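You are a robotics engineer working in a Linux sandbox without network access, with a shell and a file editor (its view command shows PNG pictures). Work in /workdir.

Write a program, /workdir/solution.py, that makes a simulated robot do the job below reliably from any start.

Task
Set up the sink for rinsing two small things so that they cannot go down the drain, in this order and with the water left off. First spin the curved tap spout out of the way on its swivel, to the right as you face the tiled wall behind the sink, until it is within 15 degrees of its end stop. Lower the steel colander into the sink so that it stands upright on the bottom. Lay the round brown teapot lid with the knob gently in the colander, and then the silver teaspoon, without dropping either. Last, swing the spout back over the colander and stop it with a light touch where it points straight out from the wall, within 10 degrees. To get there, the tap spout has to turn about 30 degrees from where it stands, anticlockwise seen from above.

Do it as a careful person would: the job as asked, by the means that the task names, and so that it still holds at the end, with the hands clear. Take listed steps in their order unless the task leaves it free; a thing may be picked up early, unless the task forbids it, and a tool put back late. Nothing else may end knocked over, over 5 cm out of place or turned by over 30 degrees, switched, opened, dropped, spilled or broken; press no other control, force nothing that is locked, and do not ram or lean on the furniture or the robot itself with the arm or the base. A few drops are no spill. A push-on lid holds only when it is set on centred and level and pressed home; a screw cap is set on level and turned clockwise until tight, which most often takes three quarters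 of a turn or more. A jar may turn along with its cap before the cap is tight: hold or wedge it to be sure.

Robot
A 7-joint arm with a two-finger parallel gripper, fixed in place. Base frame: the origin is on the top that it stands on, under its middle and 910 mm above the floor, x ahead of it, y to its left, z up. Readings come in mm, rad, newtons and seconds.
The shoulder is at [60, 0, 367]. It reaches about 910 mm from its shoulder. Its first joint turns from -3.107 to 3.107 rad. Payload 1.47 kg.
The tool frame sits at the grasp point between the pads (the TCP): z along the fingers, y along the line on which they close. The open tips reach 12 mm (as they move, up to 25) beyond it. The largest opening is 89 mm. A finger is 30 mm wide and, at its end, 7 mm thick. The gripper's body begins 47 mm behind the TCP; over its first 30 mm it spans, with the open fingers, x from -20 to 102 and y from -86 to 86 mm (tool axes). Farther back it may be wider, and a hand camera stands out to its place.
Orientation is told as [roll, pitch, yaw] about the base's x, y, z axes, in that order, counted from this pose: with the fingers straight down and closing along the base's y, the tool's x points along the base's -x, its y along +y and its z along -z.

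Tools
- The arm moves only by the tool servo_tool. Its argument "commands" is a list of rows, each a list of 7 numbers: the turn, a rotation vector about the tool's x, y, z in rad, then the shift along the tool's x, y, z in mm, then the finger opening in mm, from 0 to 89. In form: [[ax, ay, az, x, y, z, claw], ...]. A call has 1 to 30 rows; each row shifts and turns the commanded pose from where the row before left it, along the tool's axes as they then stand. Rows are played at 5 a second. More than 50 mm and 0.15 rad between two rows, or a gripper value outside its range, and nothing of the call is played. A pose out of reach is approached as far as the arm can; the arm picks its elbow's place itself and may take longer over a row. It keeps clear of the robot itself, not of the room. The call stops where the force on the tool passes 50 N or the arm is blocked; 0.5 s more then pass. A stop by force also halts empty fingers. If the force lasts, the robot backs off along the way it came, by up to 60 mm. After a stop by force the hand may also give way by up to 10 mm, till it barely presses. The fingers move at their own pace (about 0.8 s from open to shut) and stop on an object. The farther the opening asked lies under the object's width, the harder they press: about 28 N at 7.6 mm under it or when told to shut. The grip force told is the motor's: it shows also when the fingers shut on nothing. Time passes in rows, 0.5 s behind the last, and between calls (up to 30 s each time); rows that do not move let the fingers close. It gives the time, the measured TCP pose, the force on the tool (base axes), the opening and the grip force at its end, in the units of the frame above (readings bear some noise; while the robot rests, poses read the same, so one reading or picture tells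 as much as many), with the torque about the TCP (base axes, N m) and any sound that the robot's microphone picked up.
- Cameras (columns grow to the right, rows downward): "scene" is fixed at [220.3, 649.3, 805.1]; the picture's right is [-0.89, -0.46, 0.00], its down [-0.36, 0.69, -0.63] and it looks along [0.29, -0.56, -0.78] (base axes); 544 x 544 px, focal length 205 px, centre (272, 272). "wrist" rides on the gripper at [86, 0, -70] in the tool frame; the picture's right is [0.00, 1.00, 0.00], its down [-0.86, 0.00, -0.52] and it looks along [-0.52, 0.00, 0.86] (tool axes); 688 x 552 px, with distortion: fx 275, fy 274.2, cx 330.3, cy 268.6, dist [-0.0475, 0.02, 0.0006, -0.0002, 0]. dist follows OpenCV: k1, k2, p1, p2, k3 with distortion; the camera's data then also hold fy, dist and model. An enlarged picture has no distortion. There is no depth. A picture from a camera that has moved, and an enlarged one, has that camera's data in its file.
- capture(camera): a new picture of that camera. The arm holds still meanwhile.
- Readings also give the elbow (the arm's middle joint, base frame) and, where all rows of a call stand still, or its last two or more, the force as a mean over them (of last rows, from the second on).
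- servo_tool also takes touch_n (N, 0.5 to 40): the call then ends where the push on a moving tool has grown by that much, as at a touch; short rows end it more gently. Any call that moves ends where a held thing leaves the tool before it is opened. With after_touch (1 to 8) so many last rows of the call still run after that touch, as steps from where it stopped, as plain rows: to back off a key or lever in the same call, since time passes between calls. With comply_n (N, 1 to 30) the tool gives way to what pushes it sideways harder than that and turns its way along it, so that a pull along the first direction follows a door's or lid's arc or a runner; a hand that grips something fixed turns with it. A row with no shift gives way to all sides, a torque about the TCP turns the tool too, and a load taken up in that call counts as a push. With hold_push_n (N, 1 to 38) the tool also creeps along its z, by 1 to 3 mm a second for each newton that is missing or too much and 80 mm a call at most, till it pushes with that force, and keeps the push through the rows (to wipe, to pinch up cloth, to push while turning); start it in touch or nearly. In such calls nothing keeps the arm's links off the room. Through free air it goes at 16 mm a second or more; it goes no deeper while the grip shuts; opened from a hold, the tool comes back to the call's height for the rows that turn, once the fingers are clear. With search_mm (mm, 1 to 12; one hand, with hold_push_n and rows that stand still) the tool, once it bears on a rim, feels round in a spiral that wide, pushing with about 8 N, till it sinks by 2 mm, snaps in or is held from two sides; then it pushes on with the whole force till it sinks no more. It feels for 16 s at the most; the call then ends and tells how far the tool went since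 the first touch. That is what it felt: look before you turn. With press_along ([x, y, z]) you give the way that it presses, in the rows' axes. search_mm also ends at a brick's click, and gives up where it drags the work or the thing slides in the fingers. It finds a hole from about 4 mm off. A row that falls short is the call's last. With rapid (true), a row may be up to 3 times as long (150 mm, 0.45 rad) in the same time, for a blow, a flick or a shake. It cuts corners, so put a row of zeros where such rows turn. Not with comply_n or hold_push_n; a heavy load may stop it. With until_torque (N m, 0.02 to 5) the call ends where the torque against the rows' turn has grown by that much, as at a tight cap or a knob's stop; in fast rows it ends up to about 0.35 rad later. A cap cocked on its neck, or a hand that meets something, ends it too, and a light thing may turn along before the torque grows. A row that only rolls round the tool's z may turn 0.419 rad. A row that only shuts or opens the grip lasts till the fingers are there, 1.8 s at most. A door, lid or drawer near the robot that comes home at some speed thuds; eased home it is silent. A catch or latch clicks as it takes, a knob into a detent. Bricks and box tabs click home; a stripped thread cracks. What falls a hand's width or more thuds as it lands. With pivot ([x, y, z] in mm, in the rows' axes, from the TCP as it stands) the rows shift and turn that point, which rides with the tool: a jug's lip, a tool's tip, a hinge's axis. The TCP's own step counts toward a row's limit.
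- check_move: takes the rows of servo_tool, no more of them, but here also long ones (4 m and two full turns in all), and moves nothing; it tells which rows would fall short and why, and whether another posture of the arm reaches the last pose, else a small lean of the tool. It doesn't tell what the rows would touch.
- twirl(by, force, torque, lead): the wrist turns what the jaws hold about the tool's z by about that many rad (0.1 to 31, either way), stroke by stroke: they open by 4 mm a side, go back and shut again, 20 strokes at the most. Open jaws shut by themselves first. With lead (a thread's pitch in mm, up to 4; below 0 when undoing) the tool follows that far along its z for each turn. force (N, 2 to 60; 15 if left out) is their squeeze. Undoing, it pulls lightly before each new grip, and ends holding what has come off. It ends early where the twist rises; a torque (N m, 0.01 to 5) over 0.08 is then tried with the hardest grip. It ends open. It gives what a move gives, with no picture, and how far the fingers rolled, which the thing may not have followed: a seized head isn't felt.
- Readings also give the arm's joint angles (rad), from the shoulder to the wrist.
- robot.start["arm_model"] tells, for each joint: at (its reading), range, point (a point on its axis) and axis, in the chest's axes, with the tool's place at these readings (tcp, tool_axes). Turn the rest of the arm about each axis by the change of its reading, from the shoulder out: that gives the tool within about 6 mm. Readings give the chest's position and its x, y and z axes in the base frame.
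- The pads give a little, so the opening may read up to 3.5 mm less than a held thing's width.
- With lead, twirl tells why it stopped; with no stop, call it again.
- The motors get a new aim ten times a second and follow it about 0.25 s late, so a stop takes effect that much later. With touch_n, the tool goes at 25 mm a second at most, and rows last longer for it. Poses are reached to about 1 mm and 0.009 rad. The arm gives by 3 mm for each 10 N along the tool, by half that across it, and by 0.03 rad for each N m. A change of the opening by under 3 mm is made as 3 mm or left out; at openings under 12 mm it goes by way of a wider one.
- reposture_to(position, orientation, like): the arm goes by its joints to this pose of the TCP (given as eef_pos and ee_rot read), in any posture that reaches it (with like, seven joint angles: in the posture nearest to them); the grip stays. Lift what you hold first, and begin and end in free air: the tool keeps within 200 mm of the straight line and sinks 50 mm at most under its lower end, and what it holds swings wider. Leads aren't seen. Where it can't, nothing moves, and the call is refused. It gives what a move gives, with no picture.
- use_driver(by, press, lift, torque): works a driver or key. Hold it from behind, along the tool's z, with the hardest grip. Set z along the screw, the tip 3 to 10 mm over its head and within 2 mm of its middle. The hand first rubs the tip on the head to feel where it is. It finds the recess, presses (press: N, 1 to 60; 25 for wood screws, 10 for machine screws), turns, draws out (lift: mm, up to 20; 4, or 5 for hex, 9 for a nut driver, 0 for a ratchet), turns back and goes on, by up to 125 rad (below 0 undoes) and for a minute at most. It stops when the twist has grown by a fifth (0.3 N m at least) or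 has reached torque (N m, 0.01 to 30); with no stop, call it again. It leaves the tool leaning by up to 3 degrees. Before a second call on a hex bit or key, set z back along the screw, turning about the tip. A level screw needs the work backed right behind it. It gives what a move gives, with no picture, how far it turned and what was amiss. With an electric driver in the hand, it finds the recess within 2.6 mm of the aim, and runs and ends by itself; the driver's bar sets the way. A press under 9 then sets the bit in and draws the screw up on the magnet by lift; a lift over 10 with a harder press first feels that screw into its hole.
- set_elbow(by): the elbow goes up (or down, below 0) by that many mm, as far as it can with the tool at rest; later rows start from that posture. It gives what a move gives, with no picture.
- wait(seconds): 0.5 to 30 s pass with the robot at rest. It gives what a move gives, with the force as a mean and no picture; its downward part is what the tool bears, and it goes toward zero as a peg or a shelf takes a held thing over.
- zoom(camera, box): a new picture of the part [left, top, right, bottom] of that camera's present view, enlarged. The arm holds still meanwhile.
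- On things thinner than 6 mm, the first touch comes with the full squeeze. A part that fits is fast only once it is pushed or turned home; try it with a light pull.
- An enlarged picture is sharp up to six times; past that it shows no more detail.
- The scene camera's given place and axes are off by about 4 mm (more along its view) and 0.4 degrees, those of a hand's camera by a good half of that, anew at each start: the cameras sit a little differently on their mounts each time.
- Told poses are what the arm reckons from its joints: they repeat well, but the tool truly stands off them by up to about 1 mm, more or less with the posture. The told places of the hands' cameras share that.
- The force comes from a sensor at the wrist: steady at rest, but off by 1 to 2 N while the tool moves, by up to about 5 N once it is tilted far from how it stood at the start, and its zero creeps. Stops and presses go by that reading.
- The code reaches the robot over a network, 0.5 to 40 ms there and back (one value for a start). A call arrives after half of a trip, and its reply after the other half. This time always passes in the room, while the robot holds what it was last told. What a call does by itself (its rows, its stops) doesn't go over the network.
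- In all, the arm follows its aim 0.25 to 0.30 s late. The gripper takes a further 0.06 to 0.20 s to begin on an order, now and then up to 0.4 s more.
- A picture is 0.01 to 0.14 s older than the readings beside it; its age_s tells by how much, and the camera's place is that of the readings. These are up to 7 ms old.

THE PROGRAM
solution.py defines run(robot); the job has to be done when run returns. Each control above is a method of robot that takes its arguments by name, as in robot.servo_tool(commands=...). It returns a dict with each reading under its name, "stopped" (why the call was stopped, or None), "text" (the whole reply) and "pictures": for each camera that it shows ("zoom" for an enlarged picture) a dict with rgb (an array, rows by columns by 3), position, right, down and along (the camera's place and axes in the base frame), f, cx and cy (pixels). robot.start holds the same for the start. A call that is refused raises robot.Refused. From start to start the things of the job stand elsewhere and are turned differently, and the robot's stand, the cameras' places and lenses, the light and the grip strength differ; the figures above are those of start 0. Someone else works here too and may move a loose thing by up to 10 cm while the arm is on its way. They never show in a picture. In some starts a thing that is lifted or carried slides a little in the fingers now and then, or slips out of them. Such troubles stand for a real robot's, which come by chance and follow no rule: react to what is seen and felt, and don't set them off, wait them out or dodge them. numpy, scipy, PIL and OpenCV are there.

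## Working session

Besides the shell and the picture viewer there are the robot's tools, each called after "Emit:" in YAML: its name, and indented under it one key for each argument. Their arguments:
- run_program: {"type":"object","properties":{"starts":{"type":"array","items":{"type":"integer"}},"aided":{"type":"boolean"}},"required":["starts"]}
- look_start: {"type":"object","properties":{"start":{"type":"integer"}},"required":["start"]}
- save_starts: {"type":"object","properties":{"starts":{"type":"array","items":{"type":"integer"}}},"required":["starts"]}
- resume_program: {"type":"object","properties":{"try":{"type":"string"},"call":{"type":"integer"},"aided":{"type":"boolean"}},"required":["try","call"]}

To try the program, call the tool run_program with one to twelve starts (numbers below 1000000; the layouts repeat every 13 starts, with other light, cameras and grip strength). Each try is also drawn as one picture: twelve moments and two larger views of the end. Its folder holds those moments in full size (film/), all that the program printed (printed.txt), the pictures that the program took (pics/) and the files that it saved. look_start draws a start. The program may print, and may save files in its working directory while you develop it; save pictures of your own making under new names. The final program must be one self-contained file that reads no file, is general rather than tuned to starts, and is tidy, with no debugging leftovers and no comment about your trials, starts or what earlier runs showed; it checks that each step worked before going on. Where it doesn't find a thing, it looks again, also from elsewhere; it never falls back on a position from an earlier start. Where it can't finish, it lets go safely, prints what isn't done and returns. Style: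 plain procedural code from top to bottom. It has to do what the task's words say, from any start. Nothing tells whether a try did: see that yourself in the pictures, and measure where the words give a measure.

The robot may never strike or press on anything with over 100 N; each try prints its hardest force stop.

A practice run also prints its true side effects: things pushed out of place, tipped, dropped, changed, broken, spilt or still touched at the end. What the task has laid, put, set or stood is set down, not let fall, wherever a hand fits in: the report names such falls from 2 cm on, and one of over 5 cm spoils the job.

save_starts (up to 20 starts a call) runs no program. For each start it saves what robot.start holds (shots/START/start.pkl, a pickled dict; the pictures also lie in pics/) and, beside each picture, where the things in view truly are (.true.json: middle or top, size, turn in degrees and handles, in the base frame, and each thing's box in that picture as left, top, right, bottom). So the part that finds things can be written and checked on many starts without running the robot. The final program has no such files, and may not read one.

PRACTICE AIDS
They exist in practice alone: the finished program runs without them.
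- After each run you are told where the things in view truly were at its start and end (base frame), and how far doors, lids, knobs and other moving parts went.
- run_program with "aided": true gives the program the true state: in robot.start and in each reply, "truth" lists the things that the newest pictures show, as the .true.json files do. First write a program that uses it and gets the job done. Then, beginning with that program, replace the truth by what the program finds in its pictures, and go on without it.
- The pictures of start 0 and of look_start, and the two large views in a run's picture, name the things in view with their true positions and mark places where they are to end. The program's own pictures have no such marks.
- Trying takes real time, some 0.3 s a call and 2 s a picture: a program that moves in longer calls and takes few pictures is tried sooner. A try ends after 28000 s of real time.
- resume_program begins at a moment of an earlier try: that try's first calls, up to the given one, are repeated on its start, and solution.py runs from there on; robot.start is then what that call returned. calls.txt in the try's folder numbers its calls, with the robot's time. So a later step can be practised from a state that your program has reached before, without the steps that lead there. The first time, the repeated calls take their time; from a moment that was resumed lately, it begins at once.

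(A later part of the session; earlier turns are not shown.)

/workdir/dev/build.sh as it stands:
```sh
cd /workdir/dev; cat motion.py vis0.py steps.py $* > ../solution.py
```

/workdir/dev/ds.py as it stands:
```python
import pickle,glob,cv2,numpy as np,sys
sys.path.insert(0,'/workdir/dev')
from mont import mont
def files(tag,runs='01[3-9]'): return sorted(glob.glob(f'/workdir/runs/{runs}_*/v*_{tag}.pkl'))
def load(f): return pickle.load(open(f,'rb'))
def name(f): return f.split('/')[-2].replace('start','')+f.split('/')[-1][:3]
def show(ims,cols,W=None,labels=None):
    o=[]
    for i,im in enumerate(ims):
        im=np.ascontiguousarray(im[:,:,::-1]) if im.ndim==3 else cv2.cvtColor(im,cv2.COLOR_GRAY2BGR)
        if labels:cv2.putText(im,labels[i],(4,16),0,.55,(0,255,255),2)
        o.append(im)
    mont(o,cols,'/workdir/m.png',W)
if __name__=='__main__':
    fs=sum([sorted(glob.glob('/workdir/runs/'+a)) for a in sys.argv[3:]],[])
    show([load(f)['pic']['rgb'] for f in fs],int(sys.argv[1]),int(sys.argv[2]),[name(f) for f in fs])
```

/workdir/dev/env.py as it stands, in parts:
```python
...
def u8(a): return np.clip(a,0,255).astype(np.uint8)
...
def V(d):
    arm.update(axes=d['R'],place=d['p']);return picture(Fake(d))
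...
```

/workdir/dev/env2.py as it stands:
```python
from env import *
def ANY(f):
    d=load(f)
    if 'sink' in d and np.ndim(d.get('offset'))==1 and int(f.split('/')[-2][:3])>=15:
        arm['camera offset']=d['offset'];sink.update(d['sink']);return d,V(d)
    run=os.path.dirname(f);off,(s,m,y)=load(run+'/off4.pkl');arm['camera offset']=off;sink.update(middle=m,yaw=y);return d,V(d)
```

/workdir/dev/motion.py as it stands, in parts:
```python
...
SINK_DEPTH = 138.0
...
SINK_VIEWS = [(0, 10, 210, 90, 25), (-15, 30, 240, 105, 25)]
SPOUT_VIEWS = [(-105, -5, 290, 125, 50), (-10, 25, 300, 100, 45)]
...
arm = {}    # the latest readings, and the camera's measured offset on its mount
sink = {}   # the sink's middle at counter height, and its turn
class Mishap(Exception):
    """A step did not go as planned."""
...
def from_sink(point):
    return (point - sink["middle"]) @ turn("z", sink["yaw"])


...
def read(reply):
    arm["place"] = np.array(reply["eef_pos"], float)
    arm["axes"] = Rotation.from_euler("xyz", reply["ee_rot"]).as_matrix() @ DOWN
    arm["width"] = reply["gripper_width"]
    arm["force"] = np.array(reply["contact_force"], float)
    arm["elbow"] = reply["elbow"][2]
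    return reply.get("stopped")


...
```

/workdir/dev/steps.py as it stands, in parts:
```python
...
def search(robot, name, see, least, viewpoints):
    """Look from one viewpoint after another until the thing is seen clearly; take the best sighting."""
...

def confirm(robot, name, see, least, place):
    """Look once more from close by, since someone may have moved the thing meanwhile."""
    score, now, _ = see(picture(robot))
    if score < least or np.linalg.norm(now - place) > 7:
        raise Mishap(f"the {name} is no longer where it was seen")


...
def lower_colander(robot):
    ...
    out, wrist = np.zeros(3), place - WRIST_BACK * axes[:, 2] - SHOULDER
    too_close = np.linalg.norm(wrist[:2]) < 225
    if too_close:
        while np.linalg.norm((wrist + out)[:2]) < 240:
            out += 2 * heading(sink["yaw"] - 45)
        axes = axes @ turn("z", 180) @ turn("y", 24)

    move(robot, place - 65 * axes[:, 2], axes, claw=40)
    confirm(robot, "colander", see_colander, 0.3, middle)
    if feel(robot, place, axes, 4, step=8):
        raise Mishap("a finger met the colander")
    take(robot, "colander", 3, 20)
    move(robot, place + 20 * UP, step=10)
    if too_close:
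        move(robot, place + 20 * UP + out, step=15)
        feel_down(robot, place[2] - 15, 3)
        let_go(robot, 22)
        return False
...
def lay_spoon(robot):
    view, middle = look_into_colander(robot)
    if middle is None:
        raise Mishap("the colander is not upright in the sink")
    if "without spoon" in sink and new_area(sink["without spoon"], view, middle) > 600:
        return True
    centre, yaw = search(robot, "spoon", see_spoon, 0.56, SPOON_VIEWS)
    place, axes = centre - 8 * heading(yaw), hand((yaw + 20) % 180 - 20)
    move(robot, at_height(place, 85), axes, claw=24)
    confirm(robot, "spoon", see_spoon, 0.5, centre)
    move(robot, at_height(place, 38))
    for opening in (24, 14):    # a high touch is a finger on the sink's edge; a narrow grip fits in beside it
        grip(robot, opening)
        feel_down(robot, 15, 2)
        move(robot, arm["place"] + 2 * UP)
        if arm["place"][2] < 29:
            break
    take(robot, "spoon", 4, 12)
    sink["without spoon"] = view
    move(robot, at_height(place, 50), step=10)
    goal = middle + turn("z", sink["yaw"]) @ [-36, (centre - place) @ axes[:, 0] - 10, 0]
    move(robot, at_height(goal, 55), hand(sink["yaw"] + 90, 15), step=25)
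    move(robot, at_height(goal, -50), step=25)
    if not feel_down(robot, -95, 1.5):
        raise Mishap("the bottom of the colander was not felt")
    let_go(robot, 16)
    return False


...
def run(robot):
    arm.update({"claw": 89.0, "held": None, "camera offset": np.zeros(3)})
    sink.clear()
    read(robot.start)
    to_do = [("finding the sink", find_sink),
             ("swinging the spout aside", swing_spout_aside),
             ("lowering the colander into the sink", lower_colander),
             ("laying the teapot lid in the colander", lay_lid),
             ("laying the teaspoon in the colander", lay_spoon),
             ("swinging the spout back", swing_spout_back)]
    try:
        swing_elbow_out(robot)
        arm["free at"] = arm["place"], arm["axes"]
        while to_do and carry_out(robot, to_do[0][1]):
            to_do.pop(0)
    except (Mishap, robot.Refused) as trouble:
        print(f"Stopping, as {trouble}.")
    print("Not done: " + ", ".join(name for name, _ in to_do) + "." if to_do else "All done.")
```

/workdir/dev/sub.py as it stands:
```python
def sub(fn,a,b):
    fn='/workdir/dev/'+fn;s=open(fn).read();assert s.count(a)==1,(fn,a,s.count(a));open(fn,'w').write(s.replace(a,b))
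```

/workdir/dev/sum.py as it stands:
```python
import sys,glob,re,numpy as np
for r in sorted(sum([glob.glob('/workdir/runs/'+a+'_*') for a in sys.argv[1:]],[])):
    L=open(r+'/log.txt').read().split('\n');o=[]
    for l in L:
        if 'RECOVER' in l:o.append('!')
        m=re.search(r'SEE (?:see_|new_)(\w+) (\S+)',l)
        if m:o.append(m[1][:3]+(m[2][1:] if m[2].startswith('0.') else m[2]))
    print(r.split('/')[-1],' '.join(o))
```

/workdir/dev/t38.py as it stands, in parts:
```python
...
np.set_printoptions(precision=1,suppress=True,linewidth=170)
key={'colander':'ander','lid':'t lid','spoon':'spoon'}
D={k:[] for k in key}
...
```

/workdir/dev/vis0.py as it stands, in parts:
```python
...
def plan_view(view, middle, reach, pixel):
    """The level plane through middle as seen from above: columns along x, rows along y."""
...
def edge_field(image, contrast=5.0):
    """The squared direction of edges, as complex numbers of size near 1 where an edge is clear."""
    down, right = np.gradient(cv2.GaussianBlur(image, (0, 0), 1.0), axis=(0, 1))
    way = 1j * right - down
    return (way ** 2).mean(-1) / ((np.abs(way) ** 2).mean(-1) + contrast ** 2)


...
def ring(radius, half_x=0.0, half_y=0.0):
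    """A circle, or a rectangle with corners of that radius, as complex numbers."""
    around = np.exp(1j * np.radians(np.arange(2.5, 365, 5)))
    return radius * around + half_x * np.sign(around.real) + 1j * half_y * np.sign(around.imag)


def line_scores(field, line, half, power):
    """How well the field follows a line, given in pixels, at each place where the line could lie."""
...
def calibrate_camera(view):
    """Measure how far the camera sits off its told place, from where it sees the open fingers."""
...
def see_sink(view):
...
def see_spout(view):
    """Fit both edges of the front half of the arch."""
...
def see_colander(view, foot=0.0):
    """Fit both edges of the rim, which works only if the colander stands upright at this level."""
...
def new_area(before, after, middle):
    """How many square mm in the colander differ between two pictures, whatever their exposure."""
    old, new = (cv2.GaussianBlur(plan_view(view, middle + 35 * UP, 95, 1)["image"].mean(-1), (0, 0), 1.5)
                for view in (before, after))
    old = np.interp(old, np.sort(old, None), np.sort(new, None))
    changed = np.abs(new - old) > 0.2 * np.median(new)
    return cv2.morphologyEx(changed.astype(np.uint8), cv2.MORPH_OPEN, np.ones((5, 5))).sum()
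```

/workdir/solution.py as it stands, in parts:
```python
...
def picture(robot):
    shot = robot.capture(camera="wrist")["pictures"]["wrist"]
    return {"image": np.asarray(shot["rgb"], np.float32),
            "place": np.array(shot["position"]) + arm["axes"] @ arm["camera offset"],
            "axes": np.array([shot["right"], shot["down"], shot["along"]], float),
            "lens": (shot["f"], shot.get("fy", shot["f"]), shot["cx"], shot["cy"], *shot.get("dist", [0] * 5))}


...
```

```bash
cd /workdir/dev && cat > t39.py <<'E'
from env2 import *
ims=[]
for f in glob.glob('/workdir/runs/032_start884064/v07*')+glob.glob('/workdir/runs/028_start213/v07*'):
    d,v=ANY(f);s,p,y=see_colander(v);t=np.array(d['truth']['colander']['centre'],float);t[2]=124
    pl=plan_view(v,t,140,0.4);im=u8(pl['image']).copy()
    for c,col in((p,(255,0,0)),(t,(0,255,0))):
        for r in(119.8,112):
            for z in ring(r):
                q=((c[0]-t[0]+z.real)/.4+350,(c[1]-t[1]+z.imag)/.4+350);cv2.circle(im,(int(q[0]),int(q[1])),2,col,-1)
    ims.append(im)
    pl=plan_view(v,t,150,1.5);fl=edge_field(pl['image'])*pl['seen']
    sc=np.sqrt(np.prod([line_scores(fl,ring(r)/1.5,82,2) for r in(119.8,112)],0));c=len(sc)//2
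    print(np.round(sc[c-2:c+4,c-2:c+9]*100).astype(int))
show(ims,2)
E
python3 t39.py
```

```text
[[38 37 45 49 48 44 40 44 46 44 39]
 [40 40 48 53 51 47 38 41 47 46 39]
 [41 42 49 54 52 47 43 48 51 50 40]
 [40 43 47 52 50 44 46 54 55 51 41]
 [39 43 44 47 48 45 48 54 55 49 40]
 [38 43 42 41 42 45 46 49 50 45 39]]
[[37 39 49 57 57 47 40 36 39 42 40]
 [36 41 54 65 66 57 44 35 39 42 41]
 [39 44 56 66 66 56 45 37 39 41 40]
 [41 43 51 58 57 50 44 39 40 40 38]
 [42 40 39 44 46 46 44 42 42 41 39]
 [44 43 40 37 39 42 45 45 45 42 40]]
```

View /workdir/m.png

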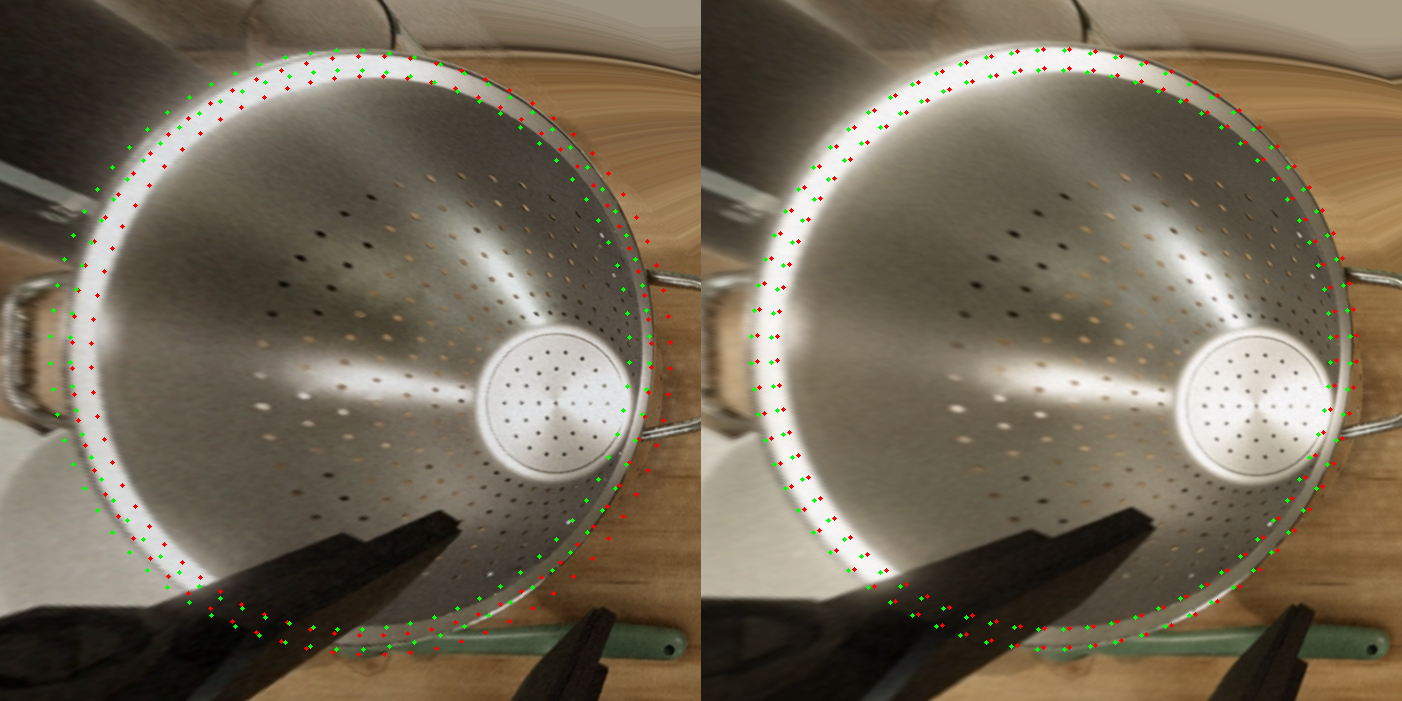

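```bash
cd /workdir/dev && cat > t40.py <<'E'
import glob,re,numpy as np,json,collections
D=collections.defaultdict(list)
for r in sorted(glob.glob('/workdir/runs/0[23][0-9]_*')):
    if int(r.split('/')[-1][:3])<23:continue
    try:L=open(r+'/log.txt').read().split('\n')
    except:continue
    tag=None
    for l in L:
        m=re.search(r'SNAP \d+ (\S+)',l)
        if m:tag=m[1]
        s=re.search(r'SEE (\w+) (\S+)',l)
        if s:D[tag,s[1]].append(float(s[2]))
for k,v in D.items():
    v=np.sort(v);print(k,len(v),'low',v[:6].tolist(),'high',v[-2:].tolist(),'gap',[(v[i],v[i+1]) for i in [int(np.diff(v).argmax())]] if len(v)>1 else '')
E
python3 t40.py | sed 's/np.float64//g'
```

```text
('sink', 'see_sink') 23 low [0.71, 0.72, 0.87, 0.87, 0.87, 0.88] high [0.93, 0.95] gap [((0.72), (0.87))]
('sink-search', 'see_sink') 23 low [0.8, 0.81, 0.94, 0.94, 0.94, 0.94] high [0.96, 0.96] gap [((0.81), (0.94))]
('<lambda>-lid-search', 'see_lid') 5 low [0.55, 0.85, 0.93, 0.95, 0.95] high [0.95, 0.95] gap [((0.55), (0.85))]
('<lambda>-lid-confirm', 'see_lid') 4 low [0.88, 0.92, 0.93, 0.96] high [0.93, 0.96] gap [((0.88), (0.92))]
('run-lid-colander', 'see_colander') 3 low [0.86, 0.87, 0.88] high [0.87, 0.88] gap [((0.86), (0.87))]
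('run-lid-colander', 'see_lid') 3 low [0.26, 0.27, 0.29] high [0.27, 0.29] gap [((0.27), (0.29))]
('run-lid-search', 'see_lid') 4 low [0.31, 0.87, 0.89, 0.94] high [0.89, 0.94] gap [((0.31), (0.87))]
('run-lid-confirm', 'see_lid') 3 low [0.84, 0.87, 0.9] high [0.87, 0.9] gap [((0.84), (0.87))]
('lid-colander', 'see_colander') 49 low [0.84, 0.84, 0.85, 0.87, 0.87, 0.87] high [0.94, 0.95] gap [((0.85), (0.87))]
('lid-colander', 'see_lid') 49 low [0.21, 0.21, 0.22, 0.22, 0.22, 0.22] high [0.96, 0.97] gap [((0.32), (0.93))]
('lid-search', 'see_lid') 27 low [0.7, 0.85, 0.86, 0.86, 0.89, 0.9] high [0.97, 0.97] gap [((0.7), (0.85))]
('lid-confirm', 'see_lid') 27 low [0.79, 0.82, 0.83, 0.83, 0.83, 0.84] high [0.9, 0.95] gap [((0.9), (0.95))]
('run-search', 'see_lid') 1 low [0.96] high [0.96] gap 
('aside-search', 'see_spout') 44 low [0.41, 0.5, 0.51, 0.53, 0.55, 0.55] high [0.76, 0.77] gap [((0.41), (0.5))]
('colander-colander', 'see_colander') 57 low [0.24, 0.24, 0.24, 0.25, 0.25, 0.25] high [0.91, 0.92] gap [((0.28), (0.84))]
('colander-search', 'see_colander') 37 low [0.64, 0.66, 0.66, 0.69, 0.71, 0.72] high [0.89, 0.93] gap [((0.72), (0.79))]
('colander-confirm', 'see_colander') 37 low [0.17, 0.4, 0.51, 0.53, 0.53, 0.54] high [0.71, 0.74] gap [((0.17), (0.4))]
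('spoon-colander', 'see_colander') 44 low [0.87, 0.88, 0.89, 0.89, 0.89, 0.9] high [0.95, 0.95] gap [((0.87), (0.88))]
('spoon-search', 'see_spoon') 25 low [0.61, 0.81, 0.82, 0.82, 0.82, 0.82] high [0.9, 0.9] gap [((0.61), (0.81))]
('spoon-confirm', 'see_spoon') 24 low [0.64, 0.66, 0.67, 0.73, 0.73, 0.75] high [0.91, 0.92] gap [((0.75), (0.81))]
('spoon-colander', 'new_area') 24 low [0.0, 15.0, 18.0, 25.0, 1155.0, 1258.0] high [3409.0, 5864.0] gap [((3409.0), (5864.0))]
('back-search', 'see_spout') 41 low [0.48, 0.49, 0.57, 0.58, 0.59, 0.61] high [0.76, 0.76] gap [((0.49), (0.57))]
```

```bash
cd /workdir/dev && cat > t41.py <<'E'
from env import *
import json
from multiprocessing import Pool
T=np.array([[0,1,0],[-.857,0,-.515],[-.515,0,.857]])
def LD(f):
    j=json.load(open(f[:-3]+'json'));j['rgb']=cv2.imread(f)[:,:,::-1]
    A=np.array([j['right'],j['down'],j['along']]);return dict(pic=j,R=A.T@T,p=np.zeros(3))
def one(r):
    P=[LD(f) for f in sorted(glob.glob(r+'/pics/*_wrist.png'))[1:]]
    arm['camera offset']=np.zeros(3);calibrate_camera(V(P[0]));s,sink['middle'],sink['yaw']=see_sink(V(P[1]))
    at=lambda d,w:np.linalg.norm(from_sink(np.array(d['pic']['position']))-w[:3])<14
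    S=[d for d in P if at(d,SINK_VIEWS[0])];sp=[see_spout(V(d)) for d in P if at(d,SPOUT_VIEWS[0]) or at(d,SPOUT_VIEWS[1])]
    m=see_colander(V(S[-1]),-SINK_DEPTH)[1]
    return r.split('start')[-1],round(float(s),2),np.round(sink['middle'][:2]-[473,-405]).tolist(),int(new_area(V(S[-2]),V(S[-1]),m)),int(new_area(V(S[-3]),V(S[-2]),m)),[round(float(x[0]),2) for x in sp]
if __name__=='__main__':
    R=Pool(4).map(one,sorted(sum([glob.glob('/workdir/runs/'+a+'_*') for a in sys.argv[1:]],[])))
    print('area',sorted(r[3] for r in R));print('none',sorted(r[4] for r in R)[-8:]);print('spout',sorted(sum([r[5] for r in R],[]))[:10]);print('sink',sorted(r[1] for r in R)[:4]);print([r[2] for r in R if max(abs((r[2][0]+25)%50-25),abs(r[2][1]))>=4])
E
python3 t41.py 029 030 031
```

```text
area [1189, 1624, 1816, 1866, 1952, 1972, 2017, 2018, 2180, 2328, 2652, 2688, 2752, 2797, 2807, 2830, 2833, 2840, 2845, 2878, 3025, 3079, 3113, 3151, 3153, 3196, 3236, 3394, 3831, 3998, 5219, 5478, 5664, 6089, 6312, 6509]
none [15, 23, 23, 25, 25, 25, 25, 29]
spout [0.49, 0.51, 0.52, 0.53, 0.53, 0.54, 0.55, 0.55, 0.55, 0.56]
sink [0.92, 0.93, 0.93, 0.94]
[[-1.0, -4.0], [-1.0, -4.0], [-5.0, -2.0], [-1.0, -4.0], [-2.0, -4.0], [-4.0, -1.0], [-4.0, -3.0], [49.0, -4.0], [-3.0, -4.0], [-3.0, -4.0], [-2.0, -4.0], [-3.0, -4.0], [-4.0, -2.0], [-1.0, -4.0], [48.0, -4.0], [-4.0, -3.0], [0.0, -4.0], [-2.0, -4.0]]
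```

```bash
cd /workdir/dev && python3 - <<'E'
from sub import sub
sub('steps.py','''def confirm(robot, name, see, least, place):
    """Look once more from close by, since someone may have moved the thing meanwhile."""
    score, now, _ = see(picture(robot))
    if score < least or np.linalg.norm(now - place) > 7:
        raise Mishap(f"the {name} is no longer where it was seen")
''','''def confirm(robot, name, see, least, place, leeway=7.0):
    """Look once more from close by, since someone may have moved the thing meanwhile.
    Where a new search has found it at the doubted place after all, the fingers go on by touch."""
    if np.linalg.norm(place - arm["doubted"]) < 4:
        return
    score, now, _ = see(picture(robot))
    if score < least or np.linalg.norm(now - place) > leeway:
        arm["doubted"] = place
        raise Mishap(f"the {name} does not seem to be where it was seen")
''')
sub('steps.py','''    confirm(robot, "colander", see_colander, 0.3, middle)
''','''    confirm(robot, "colander", see_colander, 0.3, middle, leeway=13)    # so flat a view may err by a rim's width
''')
sub('steps.py','''view, middle) > 600''','''view, middle) > 400''')
sub('steps.py','''"held": None, "camera offset"''','''"held": None, "doubted": np.full(3, np.inf), "camera offset"''')
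sub('motion.py','''    arm["force"] = np.array(reply["contact_force"], float)
''','')
E
cat > stage5.py <<'E'


_confirm=confirm
def confirm(robot,name,see,least,place,leeway=7.0):
    _confirm(robot,name,see,1.5,place,leeway)
E
sh build.sh hook.py stage5.py; cp ../solution.py /tmp/forced.py; sh build.sh hook.py; awk 'length>120' steps.py motion.py
```

```text
(no output)
```

Emit:
run_program:
  starts: [884064]
  aided: true

```text
start 884064: the program ran to its end; ended at 172 s after 108 calls; force stops 0; side effects: none; picture: runs/033_start884064/film.png
truly, at the start (base frame, mm): tap spout middle [464.0, -558.0, 161.0], turned to 25.0 degrees (shut 8.0, open 60.0); colander middle [20.0, -360.0, 63.0], turned 180.0 degrees; sink top [473.0, -405.0, -138.0], turned 180.0 degrees; teapot lid middle [242.0, -471.0, 20.0], turned -167.0 degrees; teaspoon middle [238.0, -252.0, 7.0], turned 117.0 degrees; soap pump middle [192.0, -571.0, 146.0], slid to -0.0 (shut 0.0, open 14.0); dish brush middle [-10.0, -185.0, 20.0], turned -174.0 degrees; left crockery cupboard door middle [184.0, -337.0, 759.0], turned to 0.0 degrees (shut 0.0, open 108.0); dish soap middle [95.0, -575.0, 113.0], turned -172.0 degrees; spray cap middle [331.0, -594.0, 100.0], turned 180.0 degrees
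truly, at the end (base frame, mm): tap spout middle [483.0, -554.0, 161.0], turned to -1.1 degrees (shut 8.0, open 60.0); colander middle [470.0, -406.0, -75.0], turned 180.0 degrees; sink top [473.0, -405.0, -138.0], turned 180.0 degrees; teapot lid middle [491.0, -407.0, -95.0], turned -89.0 degrees; teaspoon middle [441.0, -422.0, -94.0], turned 91.0 degrees; spray cap middle [331.0, -594.0, 100.0], turned 180.0 degrees; small pump spray middle [331.0, -594.0, 52.0], turned 180.0 degrees; cold tap handle middle [423.0, -597.0, 56.0], turned to -0.0 degrees (shut 0.0, open 75.0); red moose mug middle [313.0, -591.0, 35.0], turned 180.0 degrees; soap dispenser middle [192.0, -588.0, 62.0], turned 180.0 degrees; hot tap handle middle [540.0, -596.0, 56.0], turned to 0.0 degrees (shut 0.0, open 75.0); dish soap middle [95.0, -575.0, 113.0], turned -172.0 degrees; cutlery cup middle [705.0, -515.0, 89.0], turned 180.0 degrees
truly, parts that move: tap spout turns from 8 (shut) to 60 (open) degrees: 25 at the start, -4.5 to 56.3 on the way, -1.1 at the end; soap pump slides from 0 (shut) to 14 (open) mm: -0 at the start, -0 to -0 on the way, -0 at the end; left crockery cupboard door turns from 0 (shut) to 108 (open) degrees: 0 at the start, 0 to 0 on the way, 0 at the end; cold tap handle turns from 0 (shut) to 75 (open) degrees: -0 at the start, -0 to -0 on the way, -0 at the end; hot tap handle turns from 0 (shut) to 75 (open) degrees: 0 at the start, 0 to 0 on the way, 0 at the end; kettle lid turns from 0 (shut) to 82 (open) degrees: -0 at the start, -0 to -0 on the way, -0 at the end; kettle switch turns from 0 (shut) to 14 (open) degrees: 0 at the start, 0 to 0 on the way, 0 at the end; top drawer slides from 0 (shut) to 595 (open) mm: 0 at the start, 0 to 0 on the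 way, 0 at the end
All done.
```

```bash
cd /workdir && cp /tmp/forced.py solution.py
```

```text
(no output)
```

Emit:
run_program:
  starts: [884064]
  aided: true

```text
start 884064: the program ran to its end; ended at 211 s after 146 calls; force stops 0; side effects: none; picture: runs/034_start884064/film.png
truly, at the start (base frame, mm): tap spout middle [464.0, -558.0, 161.0], turned to 25.0 degrees (shut 8.0, open 60.0); colander middle [20.0, -360.0, 63.0], turned 180.0 degrees; sink top [473.0, -405.0, -138.0], turned 180.0 degrees; teapot lid middle [242.0, -471.0, 20.0], turned -167.0 degrees; teaspoon middle [238.0, -252.0, 7.0], turned 117.0 degrees; soap pump middle [192.0, -571.0, 146.0], slid to -0.0 (shut 0.0, open 14.0); dish brush middle [-10.0, -185.0, 20.0], turned -174.0 degrees; left crockery cupboard door middle [184.0, -337.0, 759.0], turned to 0.0 degrees (shut 0.0, open 108.0); dish soap middle [95.0, -575.0, 113.0], turned -172.0 degrees; spray cap middle [331.0, -594.0, 100.0], turned 180.0 degrees
truly, at the end (base frame, mm): tap spout middle [482.0, -554.0, 161.0], turned to 0.1 degrees (shut 8.0, open 60.0); colander middle [470.0, -407.0, -75.0], turned -180.0 degrees; sink top [473.0, -405.0, -138.0], turned 180.0 degrees; teapot lid middle [491.0, -407.0, -95.0], turned -89.0 degrees; teaspoon middle [440.0, -421.0, -94.0], turned 88.0 degrees; spray cap middle [331.0, -594.0, 100.0], turned 180.0 degrees; small pump spray middle [331.0, -594.0, 52.0], turned 180.0 degrees; cold tap handle middle [423.0, -597.0, 56.0], turned to -0.0 degrees (shut 0.0, open 75.0); red moose mug middle [313.0, -591.0, 35.0], turned 180.0 degrees; soap dispenser middle [192.0, -588.0, 62.0], turned 180.0 degrees; hot tap handle middle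 [540.0, -596.0, 56.0], turned to 0.0 degrees (shut 0.0, open 75.0); dish soap middle [95.0, -575.0, 113.0], turned -172.0 degrees; cutlery cup middle [705.0, -515.0, 89.0], turned 180.0 degrees
truly, parts that move: tap spout turns from 8 (shut) to 60 (open) degrees: 25 at the start, -2.3 to 57.4 on the way, 0.1 at the end; soap pump slides from 0 (shut) to 14 (open) mm: -0 at the start, -0 to -0 on the way, -0 at the end; left crockery cupboard door turns from 0 (shut) to 108 (open) degrees: 0 at the start, 0 to 0 on the way, 0 at the end; cold tap handle turns from 0 (shut) to 75 (open) degrees: -0 at the start, -0 to -0 on the way, -0 at the end; hot tap handle turns from 0 (shut) to 75 (open) degrees: 0 at the start, 0 to 0 on the way, 0 at the end; kettle lid turns from 0 (shut) to 82 (open) degrees: -0 at the start, -0 to -0 on the way, -0 at the end; kettle switch turns from 0 (shut) to 14 (open) degrees: 0 at the start, 0 to 0 on the way, 0 at the end; top drawer slides from 0 (shut) to 595 (open) mm: 0 at the start, 0 to 0 on the way, 0 at the end
Trying again, as the colander does not seem to be where it was seen.
Trying again, as the lid does not seem to be where it was seen.
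Trying again, as the spoon does not seem to be where it was seen.
All done.
```

```bash
cd /workdir && sh dev/build.sh && grep -c -E "Spy|_confirm|pickle" solution.py; python3 dev/sum.py 033 034
```

```text
0
033_start884064 sin.89 sin.94 spo.58 spo.66 col.25 col.81 col.56 col.88 col.88 lid.27 lid.87 lid.86 col.93 lid.96 col.92 spo.88 spo.85 col.92 are5172 spo.66 spo.6
034_start884064 sin.91 sin.94 spo.55 spo.7 col.25 col.85 col.55 ! col.25 col.86 col.88 col.87 lid.25 lid.86 lid.87 ! col.88 lid.25 lid.84 col.94 lid.96 col.93 spo.87 spo.85 ! col.93 spo.87 col.92 are5431 spo.64 spo.7
```

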